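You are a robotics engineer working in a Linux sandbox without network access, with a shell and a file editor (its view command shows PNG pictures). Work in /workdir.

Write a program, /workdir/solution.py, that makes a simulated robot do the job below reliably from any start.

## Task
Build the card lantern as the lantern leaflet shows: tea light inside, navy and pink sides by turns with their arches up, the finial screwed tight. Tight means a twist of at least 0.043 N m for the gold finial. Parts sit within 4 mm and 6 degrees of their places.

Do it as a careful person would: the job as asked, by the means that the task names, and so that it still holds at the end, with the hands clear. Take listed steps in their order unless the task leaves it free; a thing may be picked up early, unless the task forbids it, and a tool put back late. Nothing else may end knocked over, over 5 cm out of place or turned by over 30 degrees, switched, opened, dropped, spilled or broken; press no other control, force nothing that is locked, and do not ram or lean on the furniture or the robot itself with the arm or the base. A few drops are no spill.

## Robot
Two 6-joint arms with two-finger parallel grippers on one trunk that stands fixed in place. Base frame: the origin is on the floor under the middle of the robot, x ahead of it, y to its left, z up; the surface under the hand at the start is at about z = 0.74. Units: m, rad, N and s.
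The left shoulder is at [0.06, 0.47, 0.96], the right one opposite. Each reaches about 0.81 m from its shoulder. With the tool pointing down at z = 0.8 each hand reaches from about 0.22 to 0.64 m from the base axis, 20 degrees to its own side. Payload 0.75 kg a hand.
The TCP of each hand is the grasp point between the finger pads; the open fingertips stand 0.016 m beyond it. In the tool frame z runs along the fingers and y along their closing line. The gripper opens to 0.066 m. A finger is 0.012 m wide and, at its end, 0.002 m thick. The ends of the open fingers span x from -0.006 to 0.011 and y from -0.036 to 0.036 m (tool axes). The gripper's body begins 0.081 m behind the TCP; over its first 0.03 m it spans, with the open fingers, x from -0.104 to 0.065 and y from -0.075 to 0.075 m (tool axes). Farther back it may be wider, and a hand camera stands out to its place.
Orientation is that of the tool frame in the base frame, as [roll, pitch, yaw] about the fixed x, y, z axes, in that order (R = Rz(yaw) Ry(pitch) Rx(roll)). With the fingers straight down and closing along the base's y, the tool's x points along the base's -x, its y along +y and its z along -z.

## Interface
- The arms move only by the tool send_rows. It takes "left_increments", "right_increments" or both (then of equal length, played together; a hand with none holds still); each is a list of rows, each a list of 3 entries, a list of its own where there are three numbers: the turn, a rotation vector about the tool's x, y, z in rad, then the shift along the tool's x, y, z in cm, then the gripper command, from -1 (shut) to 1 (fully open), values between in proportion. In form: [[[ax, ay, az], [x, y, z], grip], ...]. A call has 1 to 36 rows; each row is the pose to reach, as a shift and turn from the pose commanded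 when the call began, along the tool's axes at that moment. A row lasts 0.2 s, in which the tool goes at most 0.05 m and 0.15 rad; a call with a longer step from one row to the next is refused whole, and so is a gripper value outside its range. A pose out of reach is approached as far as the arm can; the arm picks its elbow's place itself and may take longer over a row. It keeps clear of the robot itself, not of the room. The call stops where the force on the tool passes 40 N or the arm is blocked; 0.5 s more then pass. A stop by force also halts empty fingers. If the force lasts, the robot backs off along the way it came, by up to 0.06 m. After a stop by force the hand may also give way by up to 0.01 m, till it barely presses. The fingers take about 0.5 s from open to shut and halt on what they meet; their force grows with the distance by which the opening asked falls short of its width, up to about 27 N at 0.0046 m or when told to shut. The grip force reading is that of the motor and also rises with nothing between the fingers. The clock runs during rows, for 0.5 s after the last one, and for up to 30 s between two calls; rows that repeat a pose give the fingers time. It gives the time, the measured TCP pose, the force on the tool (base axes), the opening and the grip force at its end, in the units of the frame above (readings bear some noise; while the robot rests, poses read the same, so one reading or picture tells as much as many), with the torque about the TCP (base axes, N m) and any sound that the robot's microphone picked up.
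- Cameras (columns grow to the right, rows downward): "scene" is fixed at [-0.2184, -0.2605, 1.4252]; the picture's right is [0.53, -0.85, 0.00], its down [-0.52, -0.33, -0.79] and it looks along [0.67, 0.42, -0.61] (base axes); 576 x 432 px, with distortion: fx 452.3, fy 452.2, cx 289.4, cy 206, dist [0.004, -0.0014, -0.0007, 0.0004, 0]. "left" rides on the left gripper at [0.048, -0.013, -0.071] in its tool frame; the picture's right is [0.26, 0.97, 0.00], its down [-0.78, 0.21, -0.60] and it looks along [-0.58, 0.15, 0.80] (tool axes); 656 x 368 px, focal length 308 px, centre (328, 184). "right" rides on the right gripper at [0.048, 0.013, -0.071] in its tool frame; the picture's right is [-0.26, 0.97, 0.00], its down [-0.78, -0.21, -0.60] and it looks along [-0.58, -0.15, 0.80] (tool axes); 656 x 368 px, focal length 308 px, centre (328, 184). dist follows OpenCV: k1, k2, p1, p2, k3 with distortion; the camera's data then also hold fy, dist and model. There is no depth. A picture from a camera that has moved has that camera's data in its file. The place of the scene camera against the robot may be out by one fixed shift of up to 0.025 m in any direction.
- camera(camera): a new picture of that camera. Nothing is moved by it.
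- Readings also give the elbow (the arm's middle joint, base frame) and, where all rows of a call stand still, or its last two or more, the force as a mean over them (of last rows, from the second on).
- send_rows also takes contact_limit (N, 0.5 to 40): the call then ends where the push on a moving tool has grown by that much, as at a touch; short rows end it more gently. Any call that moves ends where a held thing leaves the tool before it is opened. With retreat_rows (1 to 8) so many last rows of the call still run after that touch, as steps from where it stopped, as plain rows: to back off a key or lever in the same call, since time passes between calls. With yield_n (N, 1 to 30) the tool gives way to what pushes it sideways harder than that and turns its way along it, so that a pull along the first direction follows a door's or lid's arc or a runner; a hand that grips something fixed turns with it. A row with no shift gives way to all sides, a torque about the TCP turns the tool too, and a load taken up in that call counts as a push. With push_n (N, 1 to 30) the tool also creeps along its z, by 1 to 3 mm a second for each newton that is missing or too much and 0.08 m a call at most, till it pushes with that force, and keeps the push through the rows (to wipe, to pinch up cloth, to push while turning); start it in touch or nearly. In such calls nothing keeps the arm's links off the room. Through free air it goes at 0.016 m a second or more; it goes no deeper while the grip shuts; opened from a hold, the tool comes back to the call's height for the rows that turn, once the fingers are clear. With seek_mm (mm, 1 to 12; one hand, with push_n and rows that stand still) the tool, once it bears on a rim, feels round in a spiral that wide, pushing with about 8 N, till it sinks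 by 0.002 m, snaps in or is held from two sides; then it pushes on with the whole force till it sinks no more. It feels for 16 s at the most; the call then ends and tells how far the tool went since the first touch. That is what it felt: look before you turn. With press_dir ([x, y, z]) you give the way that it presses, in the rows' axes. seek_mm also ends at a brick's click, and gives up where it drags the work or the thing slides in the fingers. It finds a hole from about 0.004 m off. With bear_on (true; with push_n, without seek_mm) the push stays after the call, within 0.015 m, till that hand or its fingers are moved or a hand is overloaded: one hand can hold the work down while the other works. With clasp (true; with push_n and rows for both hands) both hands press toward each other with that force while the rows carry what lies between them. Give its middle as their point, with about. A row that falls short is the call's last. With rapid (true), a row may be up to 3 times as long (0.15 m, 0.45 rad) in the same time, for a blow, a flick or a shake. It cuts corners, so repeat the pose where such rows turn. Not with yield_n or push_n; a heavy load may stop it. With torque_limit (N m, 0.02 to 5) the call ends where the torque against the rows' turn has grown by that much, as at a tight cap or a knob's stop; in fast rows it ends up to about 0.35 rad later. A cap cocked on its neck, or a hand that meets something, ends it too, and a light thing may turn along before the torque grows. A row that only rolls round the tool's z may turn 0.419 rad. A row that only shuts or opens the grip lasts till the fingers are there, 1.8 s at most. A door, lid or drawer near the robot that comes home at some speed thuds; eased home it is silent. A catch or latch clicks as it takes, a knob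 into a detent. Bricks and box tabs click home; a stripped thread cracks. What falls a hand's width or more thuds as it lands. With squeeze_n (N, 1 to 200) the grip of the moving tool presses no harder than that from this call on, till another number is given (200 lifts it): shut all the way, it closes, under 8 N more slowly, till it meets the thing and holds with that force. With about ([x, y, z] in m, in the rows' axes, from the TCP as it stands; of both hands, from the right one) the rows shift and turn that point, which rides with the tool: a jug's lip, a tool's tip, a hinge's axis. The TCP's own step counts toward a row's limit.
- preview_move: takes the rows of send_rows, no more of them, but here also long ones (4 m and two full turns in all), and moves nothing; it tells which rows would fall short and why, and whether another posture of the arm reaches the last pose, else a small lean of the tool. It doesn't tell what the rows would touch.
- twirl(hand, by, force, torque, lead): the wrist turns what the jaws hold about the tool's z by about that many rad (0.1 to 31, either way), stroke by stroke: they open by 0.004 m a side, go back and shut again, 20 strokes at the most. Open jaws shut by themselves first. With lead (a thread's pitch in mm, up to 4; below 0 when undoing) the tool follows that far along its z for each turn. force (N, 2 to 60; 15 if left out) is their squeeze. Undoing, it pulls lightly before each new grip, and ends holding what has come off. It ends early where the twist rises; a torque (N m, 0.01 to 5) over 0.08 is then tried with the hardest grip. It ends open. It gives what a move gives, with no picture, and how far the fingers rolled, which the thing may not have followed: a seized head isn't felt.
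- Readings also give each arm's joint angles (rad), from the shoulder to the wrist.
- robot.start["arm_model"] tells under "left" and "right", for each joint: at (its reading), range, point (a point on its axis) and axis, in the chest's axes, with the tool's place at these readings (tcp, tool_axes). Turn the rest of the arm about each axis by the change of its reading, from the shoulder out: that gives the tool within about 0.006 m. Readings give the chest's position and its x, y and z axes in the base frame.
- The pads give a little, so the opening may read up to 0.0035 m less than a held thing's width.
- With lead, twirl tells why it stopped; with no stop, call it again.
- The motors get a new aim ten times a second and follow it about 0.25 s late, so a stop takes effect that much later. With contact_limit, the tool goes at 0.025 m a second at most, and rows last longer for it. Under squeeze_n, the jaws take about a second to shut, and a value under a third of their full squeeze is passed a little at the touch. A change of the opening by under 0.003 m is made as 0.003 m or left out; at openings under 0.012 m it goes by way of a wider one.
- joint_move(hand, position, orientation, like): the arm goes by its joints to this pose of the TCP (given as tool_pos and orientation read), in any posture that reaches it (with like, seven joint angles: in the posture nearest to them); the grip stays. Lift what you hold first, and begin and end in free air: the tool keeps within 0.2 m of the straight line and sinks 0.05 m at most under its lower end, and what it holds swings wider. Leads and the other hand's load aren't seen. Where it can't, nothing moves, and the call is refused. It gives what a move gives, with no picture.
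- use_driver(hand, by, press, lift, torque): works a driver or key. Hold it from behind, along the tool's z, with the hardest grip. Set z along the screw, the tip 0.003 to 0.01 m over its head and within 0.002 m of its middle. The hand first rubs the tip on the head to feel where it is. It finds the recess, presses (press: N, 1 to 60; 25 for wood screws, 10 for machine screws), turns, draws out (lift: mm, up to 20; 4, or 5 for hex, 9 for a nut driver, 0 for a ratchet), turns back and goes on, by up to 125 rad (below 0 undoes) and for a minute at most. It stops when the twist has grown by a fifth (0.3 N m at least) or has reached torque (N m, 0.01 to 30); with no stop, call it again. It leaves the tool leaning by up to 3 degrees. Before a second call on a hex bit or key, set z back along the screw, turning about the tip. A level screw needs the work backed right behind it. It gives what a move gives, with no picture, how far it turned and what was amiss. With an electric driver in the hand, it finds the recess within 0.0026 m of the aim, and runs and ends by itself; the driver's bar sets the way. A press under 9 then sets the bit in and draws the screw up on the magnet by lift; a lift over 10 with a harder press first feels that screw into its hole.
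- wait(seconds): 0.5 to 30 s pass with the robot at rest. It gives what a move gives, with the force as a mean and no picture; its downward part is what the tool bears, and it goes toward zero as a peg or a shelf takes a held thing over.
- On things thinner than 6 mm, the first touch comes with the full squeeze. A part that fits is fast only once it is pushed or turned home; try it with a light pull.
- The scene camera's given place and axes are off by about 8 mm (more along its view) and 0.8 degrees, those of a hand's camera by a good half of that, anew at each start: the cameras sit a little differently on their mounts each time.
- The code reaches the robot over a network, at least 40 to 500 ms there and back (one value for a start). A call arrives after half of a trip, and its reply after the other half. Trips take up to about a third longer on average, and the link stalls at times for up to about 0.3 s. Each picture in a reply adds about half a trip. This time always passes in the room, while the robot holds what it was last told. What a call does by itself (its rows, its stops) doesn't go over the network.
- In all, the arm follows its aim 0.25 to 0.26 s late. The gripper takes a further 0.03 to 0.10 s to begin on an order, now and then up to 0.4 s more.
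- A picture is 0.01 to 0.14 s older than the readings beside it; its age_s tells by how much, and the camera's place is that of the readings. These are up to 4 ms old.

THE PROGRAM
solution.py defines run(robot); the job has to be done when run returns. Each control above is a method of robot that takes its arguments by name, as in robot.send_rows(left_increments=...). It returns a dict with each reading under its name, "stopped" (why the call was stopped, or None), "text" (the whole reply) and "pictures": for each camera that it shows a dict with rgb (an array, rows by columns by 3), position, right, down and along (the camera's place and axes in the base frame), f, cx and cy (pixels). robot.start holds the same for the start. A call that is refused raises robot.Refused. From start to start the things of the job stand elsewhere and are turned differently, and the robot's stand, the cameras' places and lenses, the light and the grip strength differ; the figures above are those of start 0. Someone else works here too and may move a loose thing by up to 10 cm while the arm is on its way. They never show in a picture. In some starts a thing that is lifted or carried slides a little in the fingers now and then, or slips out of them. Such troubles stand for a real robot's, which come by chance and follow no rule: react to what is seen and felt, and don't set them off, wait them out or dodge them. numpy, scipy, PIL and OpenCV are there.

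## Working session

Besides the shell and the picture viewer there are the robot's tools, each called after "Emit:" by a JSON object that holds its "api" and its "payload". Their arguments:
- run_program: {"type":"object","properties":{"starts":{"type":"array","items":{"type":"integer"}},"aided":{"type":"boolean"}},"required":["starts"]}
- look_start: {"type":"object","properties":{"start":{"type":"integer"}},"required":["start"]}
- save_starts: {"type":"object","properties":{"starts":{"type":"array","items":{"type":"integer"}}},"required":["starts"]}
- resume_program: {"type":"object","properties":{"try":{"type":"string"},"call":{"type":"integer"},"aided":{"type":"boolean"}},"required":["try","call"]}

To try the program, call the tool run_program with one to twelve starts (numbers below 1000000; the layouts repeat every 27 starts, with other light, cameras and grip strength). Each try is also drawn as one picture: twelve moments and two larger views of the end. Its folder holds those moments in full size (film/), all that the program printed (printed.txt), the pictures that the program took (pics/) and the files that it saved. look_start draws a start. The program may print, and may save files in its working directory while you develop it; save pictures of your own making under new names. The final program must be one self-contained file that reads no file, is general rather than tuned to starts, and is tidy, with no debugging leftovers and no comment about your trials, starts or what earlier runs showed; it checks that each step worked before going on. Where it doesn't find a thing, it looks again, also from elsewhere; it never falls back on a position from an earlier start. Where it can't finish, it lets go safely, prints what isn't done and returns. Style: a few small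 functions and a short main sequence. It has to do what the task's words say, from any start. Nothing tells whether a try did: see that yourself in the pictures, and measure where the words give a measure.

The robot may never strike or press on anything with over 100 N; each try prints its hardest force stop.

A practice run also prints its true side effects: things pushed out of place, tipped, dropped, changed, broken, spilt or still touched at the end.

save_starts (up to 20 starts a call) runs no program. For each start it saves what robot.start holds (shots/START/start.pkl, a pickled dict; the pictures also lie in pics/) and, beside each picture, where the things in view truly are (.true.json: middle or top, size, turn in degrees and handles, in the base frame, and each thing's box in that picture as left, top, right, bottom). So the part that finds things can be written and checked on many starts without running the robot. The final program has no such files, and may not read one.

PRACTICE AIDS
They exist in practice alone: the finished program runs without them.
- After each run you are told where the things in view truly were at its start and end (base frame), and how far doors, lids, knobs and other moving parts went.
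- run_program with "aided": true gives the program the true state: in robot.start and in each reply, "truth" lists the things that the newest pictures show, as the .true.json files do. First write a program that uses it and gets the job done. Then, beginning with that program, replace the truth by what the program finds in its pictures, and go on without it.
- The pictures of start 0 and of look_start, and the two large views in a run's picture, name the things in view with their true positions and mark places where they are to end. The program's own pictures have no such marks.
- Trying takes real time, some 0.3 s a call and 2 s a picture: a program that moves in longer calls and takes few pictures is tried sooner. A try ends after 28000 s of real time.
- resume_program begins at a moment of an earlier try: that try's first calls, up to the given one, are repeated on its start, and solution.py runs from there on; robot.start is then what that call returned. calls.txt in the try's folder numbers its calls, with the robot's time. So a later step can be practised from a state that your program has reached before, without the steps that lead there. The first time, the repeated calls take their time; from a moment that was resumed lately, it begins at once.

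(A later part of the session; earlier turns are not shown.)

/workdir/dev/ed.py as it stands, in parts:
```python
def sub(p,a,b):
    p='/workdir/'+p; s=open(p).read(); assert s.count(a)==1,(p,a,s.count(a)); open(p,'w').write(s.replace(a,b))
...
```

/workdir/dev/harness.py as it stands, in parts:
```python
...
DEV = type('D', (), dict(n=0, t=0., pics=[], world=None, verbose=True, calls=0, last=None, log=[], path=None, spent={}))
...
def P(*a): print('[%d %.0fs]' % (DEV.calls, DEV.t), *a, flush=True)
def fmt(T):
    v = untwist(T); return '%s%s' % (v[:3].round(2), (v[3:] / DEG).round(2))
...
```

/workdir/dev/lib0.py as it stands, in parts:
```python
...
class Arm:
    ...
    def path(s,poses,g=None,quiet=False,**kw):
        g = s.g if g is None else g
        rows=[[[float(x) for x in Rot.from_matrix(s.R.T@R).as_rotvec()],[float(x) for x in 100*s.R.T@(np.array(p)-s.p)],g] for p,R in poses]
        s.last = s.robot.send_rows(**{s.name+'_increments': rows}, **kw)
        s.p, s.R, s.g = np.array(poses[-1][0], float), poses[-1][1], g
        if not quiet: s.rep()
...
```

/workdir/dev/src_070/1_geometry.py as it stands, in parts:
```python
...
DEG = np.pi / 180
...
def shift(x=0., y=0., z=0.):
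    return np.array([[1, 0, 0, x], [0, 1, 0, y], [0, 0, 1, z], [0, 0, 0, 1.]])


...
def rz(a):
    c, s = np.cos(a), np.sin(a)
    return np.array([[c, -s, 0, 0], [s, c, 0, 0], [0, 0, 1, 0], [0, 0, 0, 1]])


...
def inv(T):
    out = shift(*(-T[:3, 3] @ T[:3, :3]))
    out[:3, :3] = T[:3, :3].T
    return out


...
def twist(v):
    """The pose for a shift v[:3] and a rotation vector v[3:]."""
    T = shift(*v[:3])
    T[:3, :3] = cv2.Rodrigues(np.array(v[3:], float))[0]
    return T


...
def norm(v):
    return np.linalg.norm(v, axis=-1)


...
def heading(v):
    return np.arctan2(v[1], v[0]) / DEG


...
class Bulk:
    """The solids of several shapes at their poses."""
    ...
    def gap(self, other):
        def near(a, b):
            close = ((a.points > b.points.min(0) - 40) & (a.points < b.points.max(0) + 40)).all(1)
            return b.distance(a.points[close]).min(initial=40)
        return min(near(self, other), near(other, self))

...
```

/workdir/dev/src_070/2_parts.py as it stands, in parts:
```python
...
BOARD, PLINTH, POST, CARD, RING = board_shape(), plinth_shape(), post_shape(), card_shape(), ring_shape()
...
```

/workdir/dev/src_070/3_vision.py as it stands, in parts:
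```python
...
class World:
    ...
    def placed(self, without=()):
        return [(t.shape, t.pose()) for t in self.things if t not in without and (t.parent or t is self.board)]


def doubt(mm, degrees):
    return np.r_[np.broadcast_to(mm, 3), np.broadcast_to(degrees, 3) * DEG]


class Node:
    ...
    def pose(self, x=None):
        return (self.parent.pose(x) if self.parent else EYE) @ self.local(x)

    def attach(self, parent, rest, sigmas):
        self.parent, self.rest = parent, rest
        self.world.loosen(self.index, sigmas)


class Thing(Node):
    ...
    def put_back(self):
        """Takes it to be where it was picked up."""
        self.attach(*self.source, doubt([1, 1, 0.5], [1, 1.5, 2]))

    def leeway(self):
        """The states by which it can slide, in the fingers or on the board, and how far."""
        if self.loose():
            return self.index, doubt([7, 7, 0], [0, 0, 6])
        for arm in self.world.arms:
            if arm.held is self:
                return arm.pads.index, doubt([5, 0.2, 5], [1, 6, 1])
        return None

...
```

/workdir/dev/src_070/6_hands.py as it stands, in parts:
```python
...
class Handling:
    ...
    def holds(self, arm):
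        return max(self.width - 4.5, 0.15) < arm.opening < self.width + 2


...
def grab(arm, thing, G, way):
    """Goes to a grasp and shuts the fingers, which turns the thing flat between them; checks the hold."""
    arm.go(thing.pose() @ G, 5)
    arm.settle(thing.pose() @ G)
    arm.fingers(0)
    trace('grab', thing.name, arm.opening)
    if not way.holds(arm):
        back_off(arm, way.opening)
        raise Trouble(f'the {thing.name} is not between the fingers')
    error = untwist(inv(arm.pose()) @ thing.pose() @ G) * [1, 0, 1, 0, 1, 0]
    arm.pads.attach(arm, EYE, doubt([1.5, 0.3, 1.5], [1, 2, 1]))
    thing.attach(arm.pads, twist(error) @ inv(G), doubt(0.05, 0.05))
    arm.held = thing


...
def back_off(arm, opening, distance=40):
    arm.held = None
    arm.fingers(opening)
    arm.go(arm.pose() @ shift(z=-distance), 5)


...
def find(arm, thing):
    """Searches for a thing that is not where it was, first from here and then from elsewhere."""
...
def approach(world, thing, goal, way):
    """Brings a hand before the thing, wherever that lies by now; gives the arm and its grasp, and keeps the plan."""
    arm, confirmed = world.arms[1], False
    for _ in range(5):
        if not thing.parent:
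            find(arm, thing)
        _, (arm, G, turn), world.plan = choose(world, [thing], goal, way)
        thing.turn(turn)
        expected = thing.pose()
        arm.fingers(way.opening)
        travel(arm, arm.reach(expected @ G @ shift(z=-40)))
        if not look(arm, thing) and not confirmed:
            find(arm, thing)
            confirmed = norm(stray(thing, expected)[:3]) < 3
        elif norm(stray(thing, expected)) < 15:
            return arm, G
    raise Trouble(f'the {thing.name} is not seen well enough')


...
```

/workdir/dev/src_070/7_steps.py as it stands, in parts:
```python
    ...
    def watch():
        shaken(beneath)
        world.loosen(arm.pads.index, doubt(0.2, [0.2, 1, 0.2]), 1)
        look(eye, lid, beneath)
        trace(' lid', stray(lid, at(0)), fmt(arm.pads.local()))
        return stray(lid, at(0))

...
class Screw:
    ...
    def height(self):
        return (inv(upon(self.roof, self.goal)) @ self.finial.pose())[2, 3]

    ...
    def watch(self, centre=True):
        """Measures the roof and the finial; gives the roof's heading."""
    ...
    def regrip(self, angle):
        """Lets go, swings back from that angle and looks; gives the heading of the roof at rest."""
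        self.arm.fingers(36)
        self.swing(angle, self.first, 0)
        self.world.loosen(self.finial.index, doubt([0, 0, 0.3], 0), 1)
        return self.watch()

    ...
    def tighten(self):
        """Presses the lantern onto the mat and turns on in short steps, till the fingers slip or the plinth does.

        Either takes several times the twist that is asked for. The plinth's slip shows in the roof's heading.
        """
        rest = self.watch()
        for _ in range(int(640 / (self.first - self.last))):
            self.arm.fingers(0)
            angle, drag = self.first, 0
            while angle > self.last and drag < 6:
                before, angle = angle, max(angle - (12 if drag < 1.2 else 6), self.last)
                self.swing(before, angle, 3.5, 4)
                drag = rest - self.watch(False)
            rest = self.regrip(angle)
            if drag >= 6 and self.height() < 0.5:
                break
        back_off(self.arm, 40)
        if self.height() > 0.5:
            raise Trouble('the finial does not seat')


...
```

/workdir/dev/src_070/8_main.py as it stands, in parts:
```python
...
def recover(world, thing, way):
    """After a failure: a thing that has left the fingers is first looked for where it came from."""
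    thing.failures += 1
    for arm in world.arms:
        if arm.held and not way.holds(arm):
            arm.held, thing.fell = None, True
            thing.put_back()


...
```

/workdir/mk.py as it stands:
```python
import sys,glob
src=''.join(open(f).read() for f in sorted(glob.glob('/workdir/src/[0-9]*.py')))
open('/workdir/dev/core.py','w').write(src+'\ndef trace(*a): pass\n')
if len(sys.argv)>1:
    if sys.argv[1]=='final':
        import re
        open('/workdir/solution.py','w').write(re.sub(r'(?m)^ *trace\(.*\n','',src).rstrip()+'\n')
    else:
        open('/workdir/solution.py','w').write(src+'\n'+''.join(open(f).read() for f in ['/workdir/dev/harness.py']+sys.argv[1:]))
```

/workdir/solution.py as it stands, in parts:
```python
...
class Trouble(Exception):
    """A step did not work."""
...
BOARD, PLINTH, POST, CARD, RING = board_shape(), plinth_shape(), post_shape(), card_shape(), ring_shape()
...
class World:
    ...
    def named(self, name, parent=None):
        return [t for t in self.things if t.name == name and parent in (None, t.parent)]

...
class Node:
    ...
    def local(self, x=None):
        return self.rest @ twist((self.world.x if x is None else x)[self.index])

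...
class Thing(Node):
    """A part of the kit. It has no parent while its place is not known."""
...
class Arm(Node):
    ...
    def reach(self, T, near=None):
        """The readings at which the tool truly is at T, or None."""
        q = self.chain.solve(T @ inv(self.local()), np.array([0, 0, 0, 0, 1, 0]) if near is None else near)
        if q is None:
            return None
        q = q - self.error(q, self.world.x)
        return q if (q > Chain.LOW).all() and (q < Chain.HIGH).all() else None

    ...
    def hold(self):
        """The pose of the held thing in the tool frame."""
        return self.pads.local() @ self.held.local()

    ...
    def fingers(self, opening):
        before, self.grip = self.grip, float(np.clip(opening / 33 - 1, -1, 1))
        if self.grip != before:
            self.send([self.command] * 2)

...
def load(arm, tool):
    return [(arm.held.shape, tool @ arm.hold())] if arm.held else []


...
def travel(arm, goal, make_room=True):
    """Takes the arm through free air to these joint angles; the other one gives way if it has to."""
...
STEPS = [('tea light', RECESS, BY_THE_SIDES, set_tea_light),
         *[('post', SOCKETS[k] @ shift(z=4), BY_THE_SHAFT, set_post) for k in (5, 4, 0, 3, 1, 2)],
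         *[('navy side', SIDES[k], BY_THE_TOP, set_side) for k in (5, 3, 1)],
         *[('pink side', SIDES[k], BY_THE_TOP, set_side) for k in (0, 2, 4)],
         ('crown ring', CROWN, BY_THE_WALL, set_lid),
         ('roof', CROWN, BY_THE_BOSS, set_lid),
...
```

View /workdir/dev/a.png

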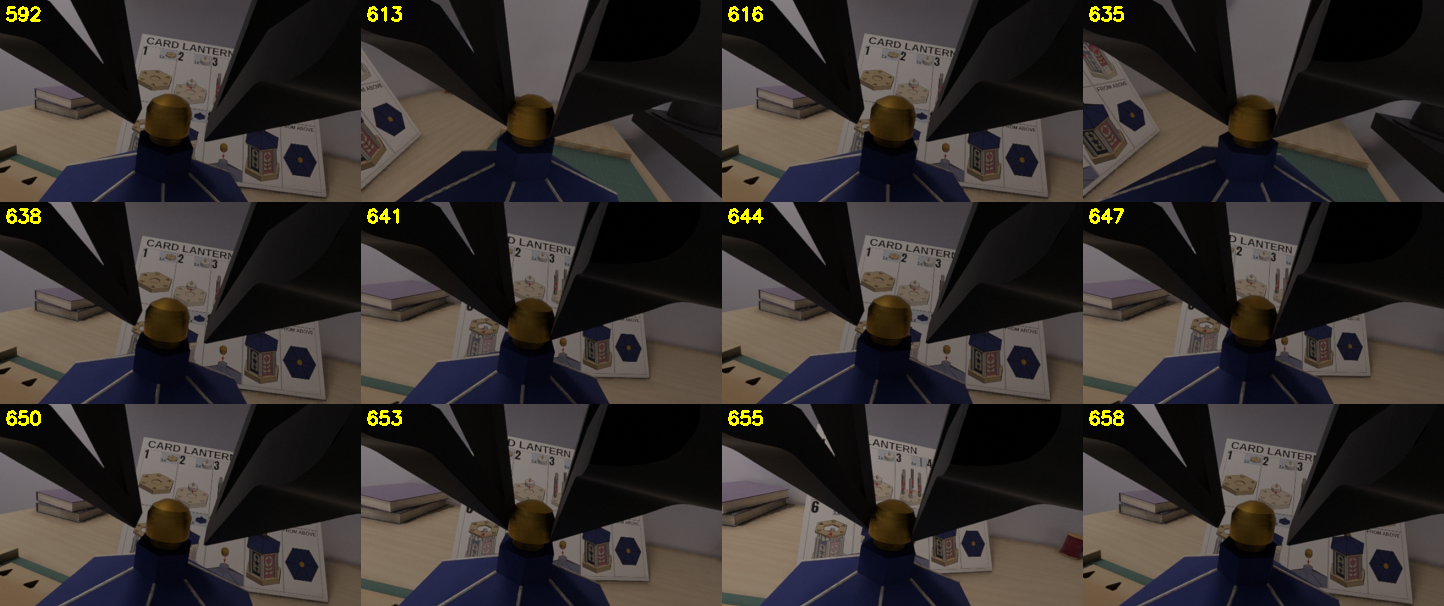

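```bash
cd /workdir; python - <<'EOF'
import sys; sys.path.insert(0,'dev')
from ed import sub
sub('src/7_steps.py', '''        Either takes several times the twist that is asked for. The plinth's slip shows in the roof's heading.
        """
        rest = self.watch()
''', '''        Either takes several times the twist that is asked for. The plinth's slip shows in the roof's heading;
        where the finial does not look seated, it takes a second slip to tell.
        """
        rest, slips = self.watch(), 0
''')
sub('src/7_steps.py', '''            rest = self.regrip(angle)
            if drag >= 6 and self.height() < 0.5:
                break
        back_off(self.arm, 40)
        if self.height() > 0.5:
''', '''            rest, slips = self.regrip(angle), slips + (drag >= 6)
            if slips > 1 or drag >= 6 and self.height() < 0.5:
                break
        back_off(self.arm, 40)
        if self.height() > (2 if slips > 1 else 0.5):
''')
sub('src/3_vision.py', '''    def leeway(self):
''', '''    def drop(self):
        """Takes it to lie level on whatever is beneath it."""
        board, T = self.world.board, inv(self.world.board.pose()) @ self.pose()
        beneath = Bulk(self.world.placed([self]))
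        for z in np.arange(max(T[2, 3], 0), -1, -1):
            rest = shift(*T[:2, 3], z) @ rz(heading(T[:, 0]) * DEG)
            if beneath.gap(Bulk([(self.shape, board.pose() @ rest)])) < 0.5:
                break
        self.attach(board, rest, doubt([6, 6, 2], [3, 3, 5]))
        self.fell = True

    def leeway(self):
''')
sub('src/8_main.py', '''    """After a failure: a thing that has left the fingers is first looked for where it came from."""
    thing.failures += 1
    for arm in world.arms:
        if arm.held and not way.holds(arm):
            arm.held, thing.fell = None, True
            thing.put_back()
''', '''    """After a failure: a thing that has left the fingers is first looked for in its holder, or else beneath them."""
    thing.failures += 1
    for arm in world.arms:
        if arm.held and not way.holds(arm):
            arm.held = None
            if thing.shape in (POST, CARD):
                thing.put_back()
            else:
                thing.drop()
''')
sub('src/6_hands.py', '''    arm, confirmed = world.arms[1], False
    for _ in range(5):
        if not thing.parent:
            find(arm, thing)
        _, (arm, G, turn), world.plan''', '''    if thing.fell or not thing.parent:
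        find(min(world.arms, key=lambda a: norm((a.pose() - thing.pose())[:3, 3])), thing)
    confirmed = False
    for _ in range(5):
        _, (arm, G, turn), world.plan''')
sub('src/6_hands.py', '''    thing.attach(arm.pads, twist(error) @ inv(G), doubt(0.05, 0.05))
    arm.held = thing
''', '''    thing.attach(arm.pads, twist(error) @ inv(G), doubt(0.05, 0.05))
    arm.held, thing.fell = thing, False
''')
EOF
grep -n "parent = None\|attach(None\|\.parent, .* = " src/*.py; grep -n "def heading" -A3 src/1_geometry.py; sed -n '/^def ring_shape/,/^def /p;/^def board_shape/,/^def /p' src/2_parts.py; grep -n "^ROOF\|^TEA_LIGHT\|^FINIAL" -A3 src/2_parts.py; for r in 064_start5001 065_start337 066_start343; do grep "restored\|CHECKPOINT" runs/$r/printed.txt | head -3 | cut -c1-120; done
```

```text
src/3_vision.py:69:        self.world, self.parent, self.rest, self.index = world, parent, rest, world.states(sigmas)
src/3_vision.py:81:        self.parent, self.rest = parent, rest
src/3_vision.py:246:        self.world.board.attach(None, max(found, key=lambda f: f[0])[1], doubt([20, 20, 3], [0.1, 0.1, 1.5]))
src/3_vision.py:278:        thing.parent, thing.rest, world.x, world.P = before
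80:def heading(v):
81-    return np.arctan2(v[1], v[0]) / DEG
82-
83-
def board_shape():
    """The board with all that is fixed on it; its origin is under the plinth's middle."""
    s = Shape().prism(rect(-1, 93.2, 142, 282), 0, 18, slack=0.2, skip=[0])
    for T in RACK:
        s.prism(rect(-8.5, 8.5, -19, 19), 0, 16, T)
    for y in (-330, 317):
        s.prism(rect(-215, 125, y, y + 13), 0, 14)
    return s.lines([[125, -300], [125, 300], [-215, -300], [-215, 300]], EYE, 1., closed=False)


def post_shape():
def ring_shape():
    s = Shape(WOOD).prism(hexagon(68), 0, 7, slack=0.05, solid=False).lines(hexagon(34), shift(z=7), 0.05)
    for k, T in enumerate(SOCKETS):
        s.lines(trigon(6.07, 9.07), T @ shift(z=7), 0.05)
        s.prism(np.array([[29.4, -17], [58.9, -34], [58.9, 34], [29.4, 17]]), 0, 7, rz(60 * DEG * k))
    return s


def roof_shape():
95:ROOF, TEA_LIGHT, FINIAL = roof_shape(), tea_light_shape(), finial_shape()
96-ROOM = Shape().prism(rect(-260, 400, -600, 700), -60, 0).loft(
97-    [(rect(185, 400, -500, 600), 0), (rect(260, 400, -500, 600), 350)])
98-ROOM.points = ROOM.points[:1]
[317 777s] restored /workdir/runs/063_start5001/cp_pinkside_776.80.pkl 0.006000000000000455
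[325 791s] CHECKPOINT held wall 971 cpu 2 {'send_rows': 11, 'camera': 1}
[341 830s] CHECKPOINT held wall 1010 cpu 5 {'send_rows': 44, 'camera': 4}
[309 766s] restored /workdir/runs/063_start337/cp_pinkside_765.70.pkl 0.006999999999999545
[319 790s] CHECKPOINT held wall 887 cpu 3 {'send_rows': 16, 'camera': 1}
[332 815s] CHECKPOINT held wall 916 cpu 8 {'send_rows': 38, 'camera': 4}
[347 870s] restored /workdir/runs/063_start343/cp_pinkside_869.60.pkl 0.008999999999999545
[356 889s] CHECKPOINT held wall 1144 cpu 3 {'send_rows': 17, 'camera': 1}
[368 915s] CHECKPOINT held wall 1172 cpu 5 {'send_rows': 41, 'camera': 2}
```

```bash
cd /workdir; cat > dev/drop3.py <<'EOF'
_set_lid = set_lid
DROPS = {}
def set_lid2(arm, goal):
    thing, world = arm.held, arm.world
    rng = np.random.default_rng(int(DEV.t * 10))
    if not DROPS:
        odd = rng.random() < 0.6
        DROPS.update({'crown ring': [(0, 40), (40, 130) if odd else (0, 40)], 'roof': [(0, 25), (25, 130)]})
        thing.home = None
    if DROPS[thing.name]:
        d = rng.uniform(*DROPS[thing.name].pop(0))
        a = (120 if thing.shape is RING else 235) + rng.uniform(-25, 25)
        T = shift(d * np.cos(a * DEG), d * np.sin(a * DEG)) @ world.plinth.pose() @ goal @ shift(z=34)
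        travel(arm, arm.reach(T @ inv(arm.hold())))
        P('INJECT drop', thing.name, 'at %.0f mm' % d, fmt(inv(world.plinth.pose()) @ thing.pose()))
        arm.fingers(50); arm.fingers(0)
        raise Trouble('it was let go on purpose')
    return _set_lid(arm, goal)
STEPS[:] = [(*s[:3], set_lid2) if s[3] is _set_lid else s for s in STEPS]
del STEPS[15:]
_drop = Thing.drop
def drop2(self):
    _drop(self); P('GUESS', fmt(self.local()))
Thing.drop = drop2
_find = find
def find(arm, thing):
    _find(arm, thing); P('FOUND', thing.name, fmt(thing.local()))
EOF
python mk.py; python mk.py dev/drop3.py; python - <<'EOF'
import sys,pickle,time; sys.path.insert(0,'/workdir'); 
import solution as s
w,_=pickle.load(open('/workdir/runs/064_start5001/cp_held_830.00.pkl','rb'))
ring=w.named('crown ring')[0]
for d in (0,20,60,100,140):
    ring.attach(w.plinth, s.shift(-d*.5,d*.87,152), s.doubt(0,0)); t=time.time(); ring.drop(); print(time.time()-t)
w,_=pickle.load(open('/workdir/runs/064_start5001/cp_held_901.40.pkl','rb'))
r=w.named('roof')[0]
for d in (0,5,20,60,100,140):
    r.attach(w.plinth, s.shift(-d*.5,-d*.87,152), s.doubt(0,0)); t=time.time(); r.drop(); print(time.time()-t)
EOF
```

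```text
[0 0s] GUESS [  6.49   3.89 125.08][0.   0.   1.15]
0.04127073287963867
[0 0s] GUESS [ -3.85  21.09 125.08][0.   0.   1.15]
0.040497541427612305
[0 0s] GUESS [-24.55  55.48 125.07][0.   0.   1.15]
0.04661130905151367
[0 0s] GUESS [-45.24  89.88 125.07][0.   0.   1.15]
0.0395054817199707
[0 0s] GUESS [-65.93 124.27  -0.93][0.   0.   1.15]
0.24997854232788086
[0 0s] GUESS [  6.7    3.24 125.08][0.   0.   0.97]
0.025568246841430664
[0 0s] GUESS [  4.27  -1.15 125.08][0.   0.   0.97]
0.02500748634338379
[0 0s] GUESS [ -3.   -14.33 125.08][0.   0.   0.97]
0.025200843811035156
[0 0s] GUESS [-22.41 -49.46 125.08][0.   0.   0.97]
0.024862289428710938
[0 0s] GUESS [-41.82 -84.59 118.08][0.   0.   0.97]
0.029247522354125977
[0 0s] GUESS [ -61.22 -119.73   -0.92][0.   0.   0.97]
0.13225531578063965
```

```bash
cd /workdir; python - <<'EOF'
import sys; sys.path.insert(0,'dev')
from ed import sub
sub('src/3_vision.py','for z in np.arange(max(T[2, 3], 0), -1, -1):','for z in np.linspace(T[2, 3], 0, 150):')
EOF
python mk.py; python mk.py dev/drop3.py; python -c "import solution"
```

```text
(no output)
```

Emit:
{"api": "run_program", "payload": {"starts": [412,413,414,418,422,425,427,428,429,433]}}

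```text
start 412: the program ran to its end; ended at 926 s after 404 calls; force stops 0; side effects: none; picture: runs/072_start412/film.png
truly, at the start (base frame, m): grooved post middle [0.518, 0.172, 0.81], turned -60.0 degrees; grooved post middle [0.518, 0.224, 0.81], turned -60.0 degrees; grooved post middle [0.518, 0.276, 0.81], turned -60.0 degrees; grooved post middle [0.576, 0.172, 0.81], turned -60.0 degrees; grooved post middle [0.576, 0.224, 0.81], turned -60.0 degrees; grooved post middle [0.576, 0.276, 0.81], turned -60.0 degrees; navy star side middle [0.514, -0.12, 0.8], turned -90.0 degrees; pink flower side middle [0.514, -0.196, 0.8], turned -90.0 degrees; navy star side middle [0.514, -0.272, 0.8], turned -90.0 degrees; pink flower side middle [0.58, -0.12, 0.8], turned -90.0 degrees; navy star side middle [0.58, -0.196, 0.8], turned -90.0 degrees; pink flower side middle [0.58, -0.272, 0.8], turned -90.0 degrees; battery tea light middle [0.389, 0.026, 0.768], turned 17.0 degrees; crown ring middle [0.385, 0.215, 0.762], turned -90.0 degrees; lantern roof middle [0.43, -0.202, 0.78], turned 93.0 degrees; gold finial middle [0.397, -0.039, 0.761], turned -115.0 degrees
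truly, at the end (base frame, m): grooved post middle [0.555, 0.043, 0.815], turned -91.0 degrees; grooved post middle [0.511, 0.069, 0.815], turned -151.0 degrees; grooved post middle [0.465, 0.044, 0.815], turned -91.0 degrees; grooved post middle [0.463, -0.009, 0.815], turned -31.0 degrees; navy star side middle [0.465, 0.017, 0.818], turned -91.0 degrees; pink flower side middle [0.487, 0.055, 0.818], turned -151.0 degrees; pink flower side middle [0.487, -0.023, 0.818], turned -31.0 degrees; navy star side middle [0.533, 0.055, 0.818], turned -31.0 degrees; crown ring middle [0.51, 0.017, 0.871], turned 89.0 degrees; lantern roof middle [0.51, 0.017, 0.899], turned 29.0 degrees; gold finial middle [0.397, -0.039, 0.761], turned -115.0 degrees
                                                                                                                                                                                                                                                                                                                                                                                                                                                                                                                                                                                                                                                                                                                                                                                                                                                                                                                                                                                                                                                                                                                                                                                                                                                                                                                                                                                                                                                                                                                                                                                                                                                                                                        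                                                                                                                                                                                                                                                                                                                                                                                                                                                                                                                                                                                                                                                                                                                                                                                                                                                                            
[404 926s] END

start 413: the program ran to its end; ended at 1479 s after 607 calls; force stops 0; side effects: none; picture: runs/072_start413/film.png
truly, at the start (base frame, m): grooved post middle [0.518, 0.122, 0.81], turned -60.0 degrees; grooved post middle [0.518, 0.174, 0.81], turned -60.0 degrees; grooved post middle [0.518, 0.226, 0.81], turned -60.0 degrees; grooved post middle [0.576, 0.122, 0.81], turned -60.0 degrees; grooved post middle [0.576, 0.174, 0.81], turned -60.0 degrees; grooved post middle [0.576, 0.226, 0.81], turned -60.0 degrees; navy star side middle [0.514, -0.17, 0.8], turned -90.0 degrees; pink flower side middle [0.514, -0.246, 0.8], turned -90.0 degrees; navy star side middle [0.514, -0.322, 0.8], turned -90.0 degrees; pink flower side middle [0.58, -0.17, 0.8], turned -90.0 degrees; navy star side middle [0.58, -0.246, 0.8], turned -90.0 degrees; pink flower side middle [0.58, -0.322, 0.8], turned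 -90.0 degrees; battery tea light middle [0.365, 0.002, 0.768], turned -90.0 degrees; crown ring middle [0.385, 0.165, 0.762], turned -90.0 degrees; lantern roof middle [0.405, -0.264, 0.78], turned 38.0 degrees; gold finial middle [0.384, -0.063, 0.761], turned 77.0 degrees
truly, at the end (base frame, m): grooved post middle [0.462, -0.058, 0.815], turned -149.0 degrees; grooved post middle [0.551, -0.006, 0.815], turned -90.0 degrees; grooved post middle [0.505, -0.084, 0.815], turned -90.0 degrees; grooved post middle [0.504, 0.02, 0.815], turned -30.0 degrees; grooved post middle [0.549, -0.059, 0.815], turned -30.0 degrees; navy star side middle [0.528, -0.073, 0.818], turned -150.0 degrees; pink flower side middle [0.484, -0.072, 0.818], turned 149.0 degrees; navy star side middle [0.529, 0.006, 0.818], turned -30.0 degrees; crown ring middle [0.506, -0.032, 0.872], turned 30.0 degrees; lantern roof middle [0.426, -0.112, 0.813], turned 88.0 degrees; gold finial middle [0.384, -0.063, 0.761], turned 77.0 degrees; lantern project board middle [0.457, -0.04, 0.754], turned -90.0 degrees; lantern plinth middle [0.505, -0.034, 0.759], turned -90.0 degrees
                                                                                                                                                                                                                                                                                                                                                                                                                                                                                                                                                                                                                                                                                                                                                                                                                                                                                                                                                                                                                                                                                                                                                                                                                                                                     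                                                                                                                                                                                                                                                                                                                                                                                                                                                                                                                                                                                                                                                                                                                                                                                                                                                                                                                                                                                                                                                                                                                                                                                                                                                                                                              
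[607 1479s] END

start 414: the program ran to its end; ended at 1052 s after 486 calls; force stops 0; side effects: none; picture: runs/072_start414/film.png
truly, at the start (base frame, m): grooved post middle [0.518, 0.221, 0.81], turned -60.0 degrees; grooved post middle [0.518, 0.273, 0.81], turned -60.0 degrees; grooved post middle [0.518, 0.325, 0.81], turned -60.0 degrees; grooved post middle [0.576, 0.221, 0.81], turned -60.0 degrees; grooved post middle [0.576, 0.273, 0.81], turned -60.0 degrees; grooved post middle [0.576, 0.325, 0.81], turned -60.0 degrees; navy star side middle [0.514, -0.07, 0.8], turned -90.0 degrees; pink flower side middle [0.514, -0.146, 0.8], turned -90.0 degrees; navy star side middle [0.514, -0.222, 0.8], turned -90.0 degrees; pink flower side middle [0.58, -0.07, 0.8], turned -90.0 degrees; navy star side middle [0.58, -0.146, 0.8], turned -90.0 degrees; pink flower side middle [0.58, -0.222, 0.8], turned -90.0 degrees; battery tea light middle [0.395, 0.1, 0.768], turned -53.0 degrees; crown ring middle [0.385, 0.265, 0.762], turned -90.0 degrees; lantern roof middle [0.385, -0.145, 0.78], turned -90.0 degrees; gold finial middle [0.389, 0.042, 0.761], turned 35.0 degrees
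truly, at the end (base frame, m): grooved post middle [0.55, 0.092, 0.815], turned -90.0 degrees; grooved post middle [0.506, 0.117, 0.814], turned -150.0 degrees; grooved post middle [0.46, 0.091, 0.814], turned -90.0 degrees; grooved post middle [0.459, 0.039, 0.814], turned -29.0 degrees; navy star side middle [0.46, 0.063, 0.818], turned -90.0 degrees; pink flower side middle [0.483, 0.025, 0.818], turned -29.0 degrees; navy star side middle [0.527, 0.103, 0.818], turned -29.0 degrees; pink flower side middle [0.482, 0.103, 0.818], turned -150.0 degrees; crown ring middle [0.505, 0.064, 0.871], turned -149.0 degrees; lantern roof middle [0.505, 0.065, 0.899], turned -149.0 degrees; gold finial middle [0.389, 0.042, 0.761], turned 35.0 degrees; lantern project board middle [0.457, 0.06, 0.754], turned -90.0 degrees; lantern plinth middle [0.505, 0.064, 0.759], turned -90.0 degrees
                                                                                                                                                                                                                                                                                                                                                                                                                                                                                                                                                                                                                                                                                                                                                                                                                                                                                                                                                                                                                                                                                                                                                                                                                                                                                                                                                                                                                                                                                                                                                              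                                                                                                                                                                                                                                                                                                                                                                                                                                                                                                                                                                                                                                                                                                                                                                                                                                                                                                                                                                                                                     
[486 1052s] END

start 418: the program ran to its end; ended at 974 s after 455 calls; force stops 0; side effects: none; picture: runs/072_start418/film.png
truly, at the start (base frame, m): grooved post middle [0.518, 0.071, 0.81], turned -60.0 degrees; grooved post middle [0.518, 0.123, 0.81], turned -60.0 degrees; grooved post middle [0.518, 0.175, 0.81], turned -60.0 degrees; grooved post middle [0.576, 0.071, 0.81], turned -60.0 degrees; grooved post middle [0.576, 0.123, 0.81], turned -60.0 degrees; grooved post middle [0.576, 0.175, 0.81], turned -60.0 degrees; navy star side middle [0.514, -0.22, 0.8], turned -90.0 degrees; pink flower side middle [0.514, -0.296, 0.8], turned -90.0 degrees; navy star side middle [0.514, -0.372, 0.8], turned -90.0 degrees; pink flower side middle [0.58, -0.22, 0.8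], turned -90.0 degrees; navy star side middle [0.58, -0.296, 0.8], turned -90.0 degrees; pink flower side middle [0.58, -0.372, 0.8], turned -90.0 degrees; battery tea light middle [0.365, -0.048, 0.768], turned -90.0 degrees; crown ring middle [0.385, 0.115, 0.762], turned -90.0 degrees; lantern roof middle [0.332, -0.297, 0.78], turned 145.0 degrees; gold finial middle [0.371, -0.154, 0.761], turned 8.0 degrees
truly, at the end (base frame, m): grooved post middle [0.505, -0.145, 0.815], turned -93.0 degrees; grooved post middle [0.555, -0.069, 0.815], turned -93.0 degrees; grooved post middle [0.465, -0.064, 0.815], turned -93.0 degrees; grooved post middle [0.51, -0.041, 0.815], turned -33.0 degrees; grooved post middle [0.461, -0.117, 0.815], turned -33.0 degrees; navy star side middle [0.464, -0.092, 0.818], turned -93.0 degrees; pink flower side middle [0.484, -0.132, 0.818], turned 147.0 degrees; navy star side middle [0.533, -0.056, 0.818], turned -34.0 degrees; pink flower side middle [0.488, -0.054, 0.818], turned -153.0 degrees; crown ring middle [0.509, -0.095, 0.871], turned 147.0 degrees; lantern roof middle [0.51, -0.095, 0.899], turned 87.0 degrees; gold finial middle [0.329, -0.198, 0.761], turned 16.0 degrees; lantern plinth middle [0.508, -0.094, 0.759], turned -93.0 degrees; lantern project board middle [0.457, -0.09, 0.754], turned -90.0 degrees
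                                                                                                                                                                                                                                                                                                                                                                                                                                                                                                                                                                                                                                                                                                                                                                                                                                                                                                                                                                                                                                                                                                                                                                                                                                                                                                                                                                                                                                                                                                                                                                                                                                                                                                                                                                                                                                                                                                                                                                                                                                                                                                                                                                                                                                                                                                                                                                                                                                                                                                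                                                                                    
[455 974s] END

start 422: the program ran to its end; ended at 1471 s after 568 calls; force stops 0; side effects: none; picture: runs/072_start422/film.png
truly, at the start (base frame, m): grooved post middle [0.518, 0.272, 0.81], turned -60.0 degrees; grooved post middle [0.518, 0.324, 0.81], turned -60.0 degrees; grooved post middle [0.518, 0.376, 0.81], turned -60.0 degrees; grooved post middle [0.576, 0.272, 0.81], turned -60.0 degrees; grooved post middle [0.576, 0.324, 0.81], turned -60.0 degrees; grooved post middle [0.576, 0.376, 0.81], turned -60.0 degrees; navy star side middle [0.514, -0.02, 0.8], turned -90.0 degrees; pink flower side middle [0.514, -0.096, 0.8], turned -90.0 degrees; navy star side middle [0.514, -0.172, 0.8], turned -90.0 degrees; pink flower side middle [0.58, -0.02, 0.8], turned -90.0 degrees; navy star side middle [0.58, -0.096, 0.8], turned -90.0 degrees; pink flower side middle [0.58, -0.172, 0.8], turned -90.0 degrees; battery tea light middle [0.365, 0.152, 0.768], turned -90.0 degrees; crown ring middle [0.385, 0.315, 0.762], turned -90.0 degrees; lantern roof middle [0.35, -0.138, 0.78], turned -163.0 degrees; gold finial middle [0.398, 0.057, 0.761], turned 21.0 degrees
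truly, at the end (base frame, m): grooved post middle [0.554, 0.092, 0.814], turned -151.0 degrees; grooved post middle [0.507, 0.067, 0.814], turned -91.0 degrees; grooved post middle [0.554, 0.145, 0.815], turned -90.0 degrees; grooved post middle [0.464, 0.093, 0.814], turned -151.0 degrees; grooved post middle [0.51, 0.171, 0.814], turned -151.0 degrees; grooved post middle [0.464, 0.146, 0.814], turned -91.0 degrees; navy star side middle [0.463, 0.118, 0.818], turned -91.0 degrees; pink flower side middle [0.553, 0.117, 0.818], turned -91.0 degrees; navy star side middle [0.53, 0.079, 0.818], turned -151.0 degrees; pink flower side middle [0.485, 0.079, 0.818], turned -31.0 degrees; navy star side middle [0.532, 0.157, 0.818], turned -31.0 degrees; pink flower side middle [0.487, 0.158, 0.818], turned -151.0 degrees; crown ring middle [0.508, 0.118, 0.871], turned -31.0 degrees; lantern roof middle [0.394, -0.021, 0.775], turned 145.0 degrees; lantern project board middle [0.457, 0.11, 0.754], turned -90.0 degrees; lantern plinth middle [0.508, 0.118, 0.759], turned -91.0 degrees
                                                                                                                                                                                                                                                                                                                                                                                                                                                                                                                                                                                                                                                                                                                                                                                                                                                                                                                                                                                                                                                                                                                                                                                                                                                                                                                                                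                                                                                                                                                                                                                                                                                                                                                                                                                                                                                                                                                                                                                                                                                                                                                                                                                                                                                                                                                                                                                                                                                                                                                                                                                                   
[568 1471s] END

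start 425: the program ran to its end; ended at 894 s after 414 calls; force stops 0; side effects: none; picture: runs/072_start425/film.png
truly, at the start (base frame, m): grooved post middle [0.518, 0.171, 0.81], turned -60.0 degrees; grooved post middle [0.518, 0.223, 0.81], turned -60.0 degrees; grooved post middle [0.518, 0.275, 0.81], turned -60.0 degrees; grooved post middle [0.576, 0.171, 0.81], turned -60.0 degrees; grooved post middle [0.576, 0.223, 0.81], turned -60.0 degrees; grooved post middle [0.576, 0.275, 0.81], turned -60.0 degrees; navy star side middle [0.514, -0.12, 0.8], turned -90.0 degrees; pink flower side middle [0.516, -0.196, 0.8], turned -90.0 degrees; navy star side middle [0.516, -0.272, 0.8], turned -90.0 degrees; pink flower side middle [0.58, -0.12, 0.8], turned -90.0 degrees; navy star side middle [0.58, -0.196, 0.8], turned -90.0 degrees; pink flower side middle [0.58, -0.272, 0.8], turned -90.0 degrees; battery tea light middle [0.401, 0.029, 0.768], turned 79.0 degrees; crown ring middle [0.385, 0.215, 0.762], turned -90.0 degrees; lantern roof middle [0.33, -0.237, 0.78], turned 144.0 degrees; gold finial middle [0.4, -0.084, 0.761], turned -20.0 degrees
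truly, at the end (base frame, m): grooved post middle [0.552, -0.013, 0.814], turned -151.0 degrees; grooved post middle [0.552, 0.039, 0.814], turned -91.0 degrees; grooved post middle [0.505, -0.038, 0.814], turned -91.0 degrees; grooved post middle [0.462, -0.012, 0.814], turned -150.0 degrees; grooved post middle [0.508, 0.065, 0.814], turned -150.0 degrees; grooved post middle [0.462, 0.04, 0.814], turned -91.0 degrees; navy star side middle [0.461, 0.013, 0.818], turned -91.0 degrees; navy star side middle [0.529, -0.027, 0.818], turned -150.0 degrees; pink flower side middle [0.483, -0.027, 0.818], turned -31.0 degrees; navy star side middle [0.53, 0.051, 0.818], turned -31.0 degrees; pink flower side middle [0.551, 0.012, 0.818], turned -90.0 degrees; crown ring middle [0.507, 0.012, 0.871], turned -31.0 degrees; lantern roof middle [0.436, -0.13, 0.775], turned -177.0 degrees; gold finial middle [0.4, -0.084, 0.761], turned -20.0 degrees
                                                                                                                                                                                                                                                                                                                                                                                                                                                                                                                                                                                                                                                                                                                                                                                                                                                                                                                                                                                                                                                                                                                                                                                                                                                                                                                                                                                                                                                                                              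                                                                                                                                                                                                                                                                                                                                                                                                                                                                                                                                                                                                                                                                                                                                                                                                                                                                                                                                                                                                                                                                                      
[414 894s] END

start 427: the program ran to its end; ended at 1144 s after 481 calls; force stops 0; side effects: none; picture: runs/072_start427/film.png
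truly, at the start (base frame, m): grooved post middle [0.518, 0.071, 0.81], turned -60.0 degrees; grooved post middle [0.518, 0.123, 0.81], turned -60.0 degrees; grooved post middle [0.518, 0.175, 0.81], turned -60.0 degrees; grooved post middle [0.576, 0.071, 0.81], turned -60.0 degrees; grooved post middle [0.576, 0.123, 0.81], turned -60.0 degrees; grooved post middle [0.576, 0.175, 0.81], turned -60.0 degrees; navy star side middle [0.514, -0.22, 0.8], turned -90.0 degrees; pink flower side middle [0.514, -0.296, 0.8], turned -90.0 degrees; navy star side middle [0.514, -0.372, 0.8], turned -90.0 degrees; pink flower side middle [0.58, -0.22, 0.8], turned -90.0 degrees; navy star side middle [0.58, -0.296, 0.8], turned -90.0 degrees; pink flower side middle [0.58, -0.372, 0.8], turned -90.0 degrees; battery tea light middle [0.379, -0.043, 0.768], turned -78.0 degrees; crown ring middle [0.385, 0.115, 0.762], turned -90.0 degrees; lantern roof middle [0.339, -0.329, 0.78], turned -78.0 degrees; gold finial middle [0.376, -0.176, 0.761], turned 159.0 degrees
truly, at the end (base frame, m): grooved post middle [0.503, -0.141, 0.815], turned -92.0 degrees; grooved post middle [0.551, -0.063, 0.815], turned -91.0 degrees; grooved post middle [0.551, -0.117, 0.815], turned -151.0 degrees; grooved post middle [0.459, -0.06, 0.815], turned -91.0 degrees; grooved post middle [0.504, -0.036, 0.815], turned -31.0 degrees; grooved post middle [0.456, -0.114, 0.815], turned -31.0 degrees; navy star side middle [0.458, -0.088, 0.818], turned -92.0 degrees; pink flower side middle [0.551, -0.091, 0.818], turned -92.0 degrees; navy star side middle [0.527, -0.13, 0.818], turned -152.0 degrees; pink flower side middle [0.481, -0.129, 0.818], turned 148.0 degrees; navy star side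 middle [0.528, -0.051, 0.818], turned -32.0 degrees; pink flower side middle [0.482, -0.049, 0.818], turned -152.0 degrees; crown ring middle [0.455, -0.062, 0.844], turned -109.0 degrees; lantern roof middle [0.339, -0.329, 0.78], turned -78.0 degrees; gold finial middle [0.376, -0.176, 0.761], turned 159.0 degrees; lantern plinth middle [0.504, -0.09, 0.759], turned -91.0 degrees
                                                                                                                                                                                                                                                                                                                                                                                                                                                                                                                                                                                                                                                                                                                                                                                                                                                                                                                                                                                                                                                                                                                                                                                                                                                                                                                                                                                                                                                                                                                                                                                                                                                                                                                                                                                                                                                                                                                                                                                                                                                                                              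                                                                                                                                                                                                                                                                                                                                                                                                                                                                                     
[481 1143s] END

start 428: the program ran to its end; ended at 1177 s after 498 calls; force stops 0; side effects: none; picture: runs/072_start428/film.png
truly, at the start (base frame, m): grooved post middle [0.518, 0.171, 0.81], turned -60.0 degrees; grooved post middle [0.518, 0.223, 0.81], turned -60.0 degrees; grooved post middle [0.518, 0.275, 0.81], turned -60.0 degrees; grooved post middle [0.576, 0.171, 0.81], turned -60.0 degrees; grooved post middle [0.576, 0.223, 0.81], turned -60.0 degrees; grooved post middle [0.576, 0.275, 0.81], turned -60.0 degrees; navy star side middle [0.514, -0.12, 0.8], turned -90.0 degrees; pink flower side middle [0.514, -0.196, 0.8], turned -90.0 degrees; navy star side middle [0.514, -0.272, 0.8], turned -90.0 degrees; pink flower side middle [0.58, -0.12, 0.8], turned -90.0 degrees; navy star side middle [0.58, -0.196, 0.8], turned -90.0 degrees; pink flower side middle [0.58, -0.272, 0.8], turned -90.0 degrees; battery tea light middle [0.395, 0.06, 0.768], turned 124.0 degrees; crown ring middle [0.385, 0.215, 0.762], turned -90.0 degrees; lantern roof middle [0.348, -0.136, 0.78], turned 173.0 degrees; gold finial middle [0.413, -0.031, 0.761], turned 22.0 degrees
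truly, at the end (base frame, m): grooved post middle [0.551, -0.015, 0.815], turned -150.0 degrees; grooved post middle [0.55, 0.039, 0.815], turned -90.0 degrees; grooved post middle [0.504, -0.04, 0.815], turned -90.0 degrees; grooved post middle [0.505, 0.064, 0.815], turned -150.0 degrees; grooved post middle [0.458, 0.039, 0.815], turned -90.0 degrees; grooved post middle [0.457, -0.015, 0.815], turned -30.0 degrees; navy star side middle [0.458, 0.011, 0.818], turned -91.0 degrees; pink flower side middle [0.481, -0.029, 0.818], turned -29.0 degrees; navy star side middle [0.527, 0.05, 0.818], turned -30.0 degrees; pink flower side middle [0.55, 0.011, 0.818], turned -91.0 degrees; crown ring middle [0.455, 0.037, 0.843], turned 167.0 degrees; lantern roof middle [0.348, -0.136, 0.78], turned 172.0 degrees; gold finial middle [0.413, -0.031, 0.761], turned 22.0 degrees; lantern project board middle [0.457, 0.01, 0.754], turned -90.0 degrees
                                                                                                                                                                                                                                                                                                                                                                                                                                                                                                                                                                                                                                                                                                                                                                                                                                                                                                                                                                                                                                                                                                                                                                                                                                                                                                                                                                                                                                                                                             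                                                                                                                                                                                                                                                                                                                                                                                                                                                                                                                                                                                                                                                                                                                                                                                                                                                                                                                                                                                                                                                                                      
[498 1177s] END

start 429: the program ran to its end; ended at 1063 s after 418 calls; force stops 0; side effects: none; picture: runs/072_start429/film.png
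truly, at the start (base frame, m): grooved post middle [0.518, 0.172, 0.81], turned -60.0 degrees; grooved post middle [0.518, 0.224, 0.81], turned -60.0 degrees; grooved post middle [0.518, 0.276, 0.81], turned -60.0 degrees; grooved post middle [0.576, 0.172, 0.81], turned -60.0 degrees; grooved post middle [0.576, 0.224, 0.81], turned -60.0 degrees; grooved post middle [0.576, 0.276, 0.81], turned -60.0 degrees; navy star side middle [0.514, -0.12, 0.8], turned -90.0 degrees; pink flower side middle [0.514, -0.196, 0.8], turned -90.0 degrees; navy star side middle [0.514, -0.272, 0.8], turned -90.0 degrees; pink flower side middle [0.58, -0.12, 0.8], turned -90.0 degrees; navy star side middle [0.58, -0.196, 0.8], turned -90.0 degrees; pink flower side middle [0.58, -0.272, 0.8], turned -90.0 degrees; battery tea light middle [0.39, 0.033, 0.768], turned 16.0 degrees; crown ring middle [0.385, 0.215, 0.762], turned -90.0 degrees; lantern roof middle [0.361, -0.207, 0.78], turned -57.0 degrees; gold finial middle [0.365, -0.032, 0.761], turned -90.0 degrees
truly, at the end (base frame, m): grooved post middle [0.552, -0.013, 0.815], turned -149.0 degrees; grooved post middle [0.55, 0.04, 0.814], turned -89.0 degrees; grooved post middle [0.506, -0.039, 0.815], turned -89.0 degrees; grooved post middle [0.462, -0.014, 0.815], turned -149.0 degrees; grooved post middle [0.506, 0.065, 0.814], turned -149.0 degrees; grooved post middle [0.459, 0.036, 0.815], turned 32.0 degrees; navy star side middle [0.461, 0.011, 0.818], turned -89.0 degrees; pink flower side middle [0.483, 0.05, 0.818], turned -149.0 degrees; navy star side middle [0.529, -0.027, 0.818], turned -149.0 degrees; pink flower side middle [0.484, -0.028, 0.818], turned -29.0 degrees; navy star side middle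 [0.528, 0.051, 0.818], turned -29.0 degrees; crown ring middle [0.506, 0.012, 0.871], turned -29.0 degrees; lantern roof middle [0.506, 0.012, 0.899], turned -29.0 degrees; gold finial middle [0.365, -0.032, 0.761], turned -90.0 degrees
                                                                                                                                                                                                                                                                                                                                                                                                                                                                                                                                                                                                                                                                                                                                                                                                                                                                                                                                                                                                                                                                                                                                                                                                                                                                                                                                                                                                                                                                                                                                                                                                                                                                                                                                                                                                                                                                                                                                                                                                                                                                                                                                                                                                                                                  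                                                                                                                                                                                                                                                                                                                                 
[418 1062s] END

start 433: the program ran to its end; ended at 975 s after 368 calls; force stops 0; side effects: none; picture: runs/072_start433/film.png
truly, at the start (base frame, m): grooved post middle [0.518, 0.121, 0.81], turned -60.0 degrees; grooved post middle [0.518, 0.173, 0.81], turned -60.0 degrees; grooved post middle [0.518, 0.225, 0.81], turned -60.0 degrees; grooved post middle [0.576, 0.121, 0.81], turned -60.0 degrees; grooved post middle [0.576, 0.173, 0.81], turned -60.0 degrees; grooved post middle [0.576, 0.225, 0.81], turned -60.0 degrees; navy star side middle [0.514, -0.17, 0.8], turned -90.0 degrees; pink flower side middle [0.514, -0.246, 0.8], turned -90.0 degrees; navy star side middle [0.514, -0.322, 0.8], turned -90.0 degrees; pink flower side middle [0.58, -0.17, 0.8], turned -90.0 degrees; navy star side middle [0.58, -0.246, 0.8], turned -90.0 degrees; pink flower side middle [0.58, -0.322, 0.8], turned -90.0 degrees; battery tea light middle [0.365, 0.002, 0.768], turned -90.0 degrees; crown ring middle [0.385, 0.165, 0.762], turned -90.0 degrees; lantern roof middle [0.366, -0.254, 0.78], turned -112.0 degrees; gold finial middle [0.37, -0.064, 0.761], turned -109.0 degrees
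truly, at the end (base frame, m): grooved post middle [0.464, -0.067, 0.814], turned -152.0 degrees; grooved post middle [0.554, -0.016, 0.814], turned -92.0 degrees; grooved post middle [0.507, -0.093, 0.814], turned -92.0 degrees; grooved post middle [0.463, -0.016, 0.814], turned 28.0 degrees; grooved post middle [0.508, 0.011, 0.815], turned -31.0 degrees; grooved post middle [0.551, -0.069, 0.814], turned -32.0 degrees; navy star side middle [0.463, -0.041, 0.818], turned -92.0 degrees; pink flower side middle [0.487, -0.003, 0.818], turned -151.0 degrees; navy star side middle [0.53, -0.082, 0.818], turned -152.0 degrees; pink flower side middle [0.485, -0.081, 0.818], turned 149.0 degrees; navy star side middle [0.532, -0.004, 0.818], turned -33.0 degrees; pink flower side middle [0.553, -0.044, 0.818], turned -92.0 degrees; crown ring middle [0.512, 0.015, 0.846], turned -7.0 degrees; lantern roof middle [0.366, -0.254, 0.78], turned -112.0 degrees; gold finial middle [0.37, -0.064, 0.761], turned -109.0 degrees; lantern plinth middle [0.508, -0.043, 0.759], turned -92.0 degrees
                                                                                                                                                                                                                                                                                                                                                                                                                                                                                                                                                                                                                                                                                                                                                                                                                                                                                                                                                                                                                                                                                                                                                                                                                                                                                                                                               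                                                                                                                                                                                                                                                                                                                                                                                                                                                                                                                                                                                                                                                                                                                                                                                                                                                                                                                                                                                                                                                                                                                                                                                                                                     
[368 975s] END
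```

```bash
cd /workdir
for r in runs/072*; do echo "== $r"; sed -n '/INJECT/,$p' $r/printed.txt | grep "INJECT\|FOUND\|Once more\|Stopped\|built" | grep -v purpose | sed 's/\[[0-9]* [0-9]*s\] //; s/Once more, since the/!/; s/crown //; s/INJECT drop \(.*\) mm.*/DROP \1/' | sed -E 's/(\.[0-9])[0-9]/\1/g; s/  +/ /g' | uniq -c | sed 's/^ *1 //; s/^ *//' | cut -c1-100 | tr '\n' '|'; echo; done
```

```text
== runs/072_start412
DROP ring at 6|FOUND ring [ 6.1 11.7 124.9][ -0.0 0.1 179.3]|DROP ring at 26|FOUND ring [ -6.9 27.1 124.9][-0. -0. 59.2]|DROP roof at 9|FOUND roof [ -1.1 2.1 124.4][ -4.0 2.6 -61.2]|! left arm cannot reach its aim.|The lantern is built.|
== runs/072_start413
DROP ring at 13|FOUND ring [ -9.1 16.5 124.8][-0.0 -0.0 59.3]|DROP ring at 115|FOUND ring [-76.8 88.6 9.8][-7.9 -5.1 4.7]|DROP roof at 1|FOUND roof [ 2.5 7.2 119.1][ -0.1 -0.0 -59.9]|DROP roof at 113|FOUND roof [-83.3 -43.3 121.4][ -8.4 -3.2 -55.9]|! roof is nowhere to be seen.|FOUND roof [-82.9 -43.1 121.6][ -8.2 -2.9 -56.0]|FOUND roof [-82.2 -42.8 121.7][ -8.1 -2.6 -56.3]|! roof is not between the fingers.|FOUND roof [-82.2 -42.8 121.7][ -8.2 -2.7 -56.2]|FOUND roof [-82.5 -43.0 121.8][ -8.4 -2.8 -56.2]|! roof is not between the fingers.|FOUND roof [-82.1 -42.7 121.9][ -8.3 -2.6 -56.3]|FOUND roof [-82.2 -42.7 122.0][ -8.3 -2.6 -56.2]|! roof is not between the fingers.|FOUND roof [-82.0 -42.4 122.2][ -8.1 -2.3 -56.3]|FOUND roof [-81.8 -42.2 122.3][ -8.0 -2.1 -56.3]|! roof is not between the fingers.|FOUND roof [-81.7 -42.1 122.3 ][ -8.0 -2.2 -56.3]|FOUND roof [-81.7 -42.1 122.3][ -8.0 -2.2 -56.3]|! roof is not between the fingers.|Stopped, since the roof could not be set. Not done: roof.|
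== runs/072_start414
DROP ring at 36|FOUND ring [-18.1 35.9 125.0][ 0.1 0.0 -179.6]|DROP ring at 7|FOUND ring [ -1.8 10.0 125.0][ -0.0 0.0 -179.7]|DROP roof at 22|FOUND roof [-13.9 -10.0 124.8][ -0.2 0.1 -59.4]|DROP roof at 38|FOUND roof [ -7.4 -31.4 125.4][ -0.1 -0.1 -119.8]|The lantern is built.|
== runs/072_start418
DROP ring at 17|FOUND ring [ -6.4 8.1 124.7][ -0.0 -0.0 -63.1]|DROP ring at 44|FOUND ring [-141.7 74.7 -0.0][ 0.0 -0.0 -8.0]|DROP roof at 7|FOUND roof [ 4.4 -10.7 124.0][ -4.2 -2.2 -64.8]|DROP roof at 36|FOUND roof [ 1.5 -38.5 125.0][ -0.5 -0.2 -61.3]|The lantern is built.|
== runs/072_start422
DROP ring at 2|FOUND ring [ 4.1 10.3 124.9][ -0.0 -0.1 178.7]|DROP ring at 124|FOUND ring [-24.4 127.4 15.3][-20.7 4.1 177.6]|DROP roof at 20|FOUND roof [ -6.4 -7.4 125.2][ 0.6 0.1 179.0]|DROP roof at 81|6 ! roof is nowhere to be seen.|Stopped, since the roof could not be set. Not done: roof.|
== runs/072_start425
DROP ring at 9|FOUND ring [ -1.0 7.8 124.8][-0.0 -0.0 58.6]|DROP ring at 28|FOUND ring [ -9.1 27.6 124.7][-0.0 -0. 59.3 ]|DROP roof at 11|FOUND roof [ 3.5 -7.5 124.8][ -4.2 -2.2 -60.7]|DROP roof at 59|6 ! left arm cannot reach its aim.|Stopped, since the roof could not be set. Not done: roof.|
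== runs/072_start427
DROP ring at 38|7 ! ring is nowhere to be seen.|Stopped, since the ring could not be set. Not done: crown ring, roof.|
== runs/072_start428
DROP ring at 23|FOUND ring [ -7.6 23.2 124.9][ 0.0 0.1 179.8]|DROP ring at 42|6 ! ring is nowhere to be seen.|Stopped, since the ring could not be set. Not done: crown ring, roof.|
== runs/072_start429
DROP ring at 24|FOUND ring [-17. 18.0 124.8][ 0.0 -0.0 60.7]|DROP ring at 106|FOUND ring [-44.8 101.0 13.5][ -5.8 -10.2 10.9]|DROP roof at 2|FOUND roof [ 2.3 2.6 119.0][ -0.0 0.0 -59.1]|DROP roof at 31|FOUND roof [ -3.4 -30.1 125.0][ -0.3 -0.3 -118.9]|The lantern is built.|
== runs/072_start433
DROP ring at 1|FOUND ring [ 6.7 -3.2 121.1][-1.8 3.6 57.8]|DROP ring at 59|6 ! right arm cannot reach its aim.|Stopped, since the ring could not be set. Not done: crown ring, roof.|
```

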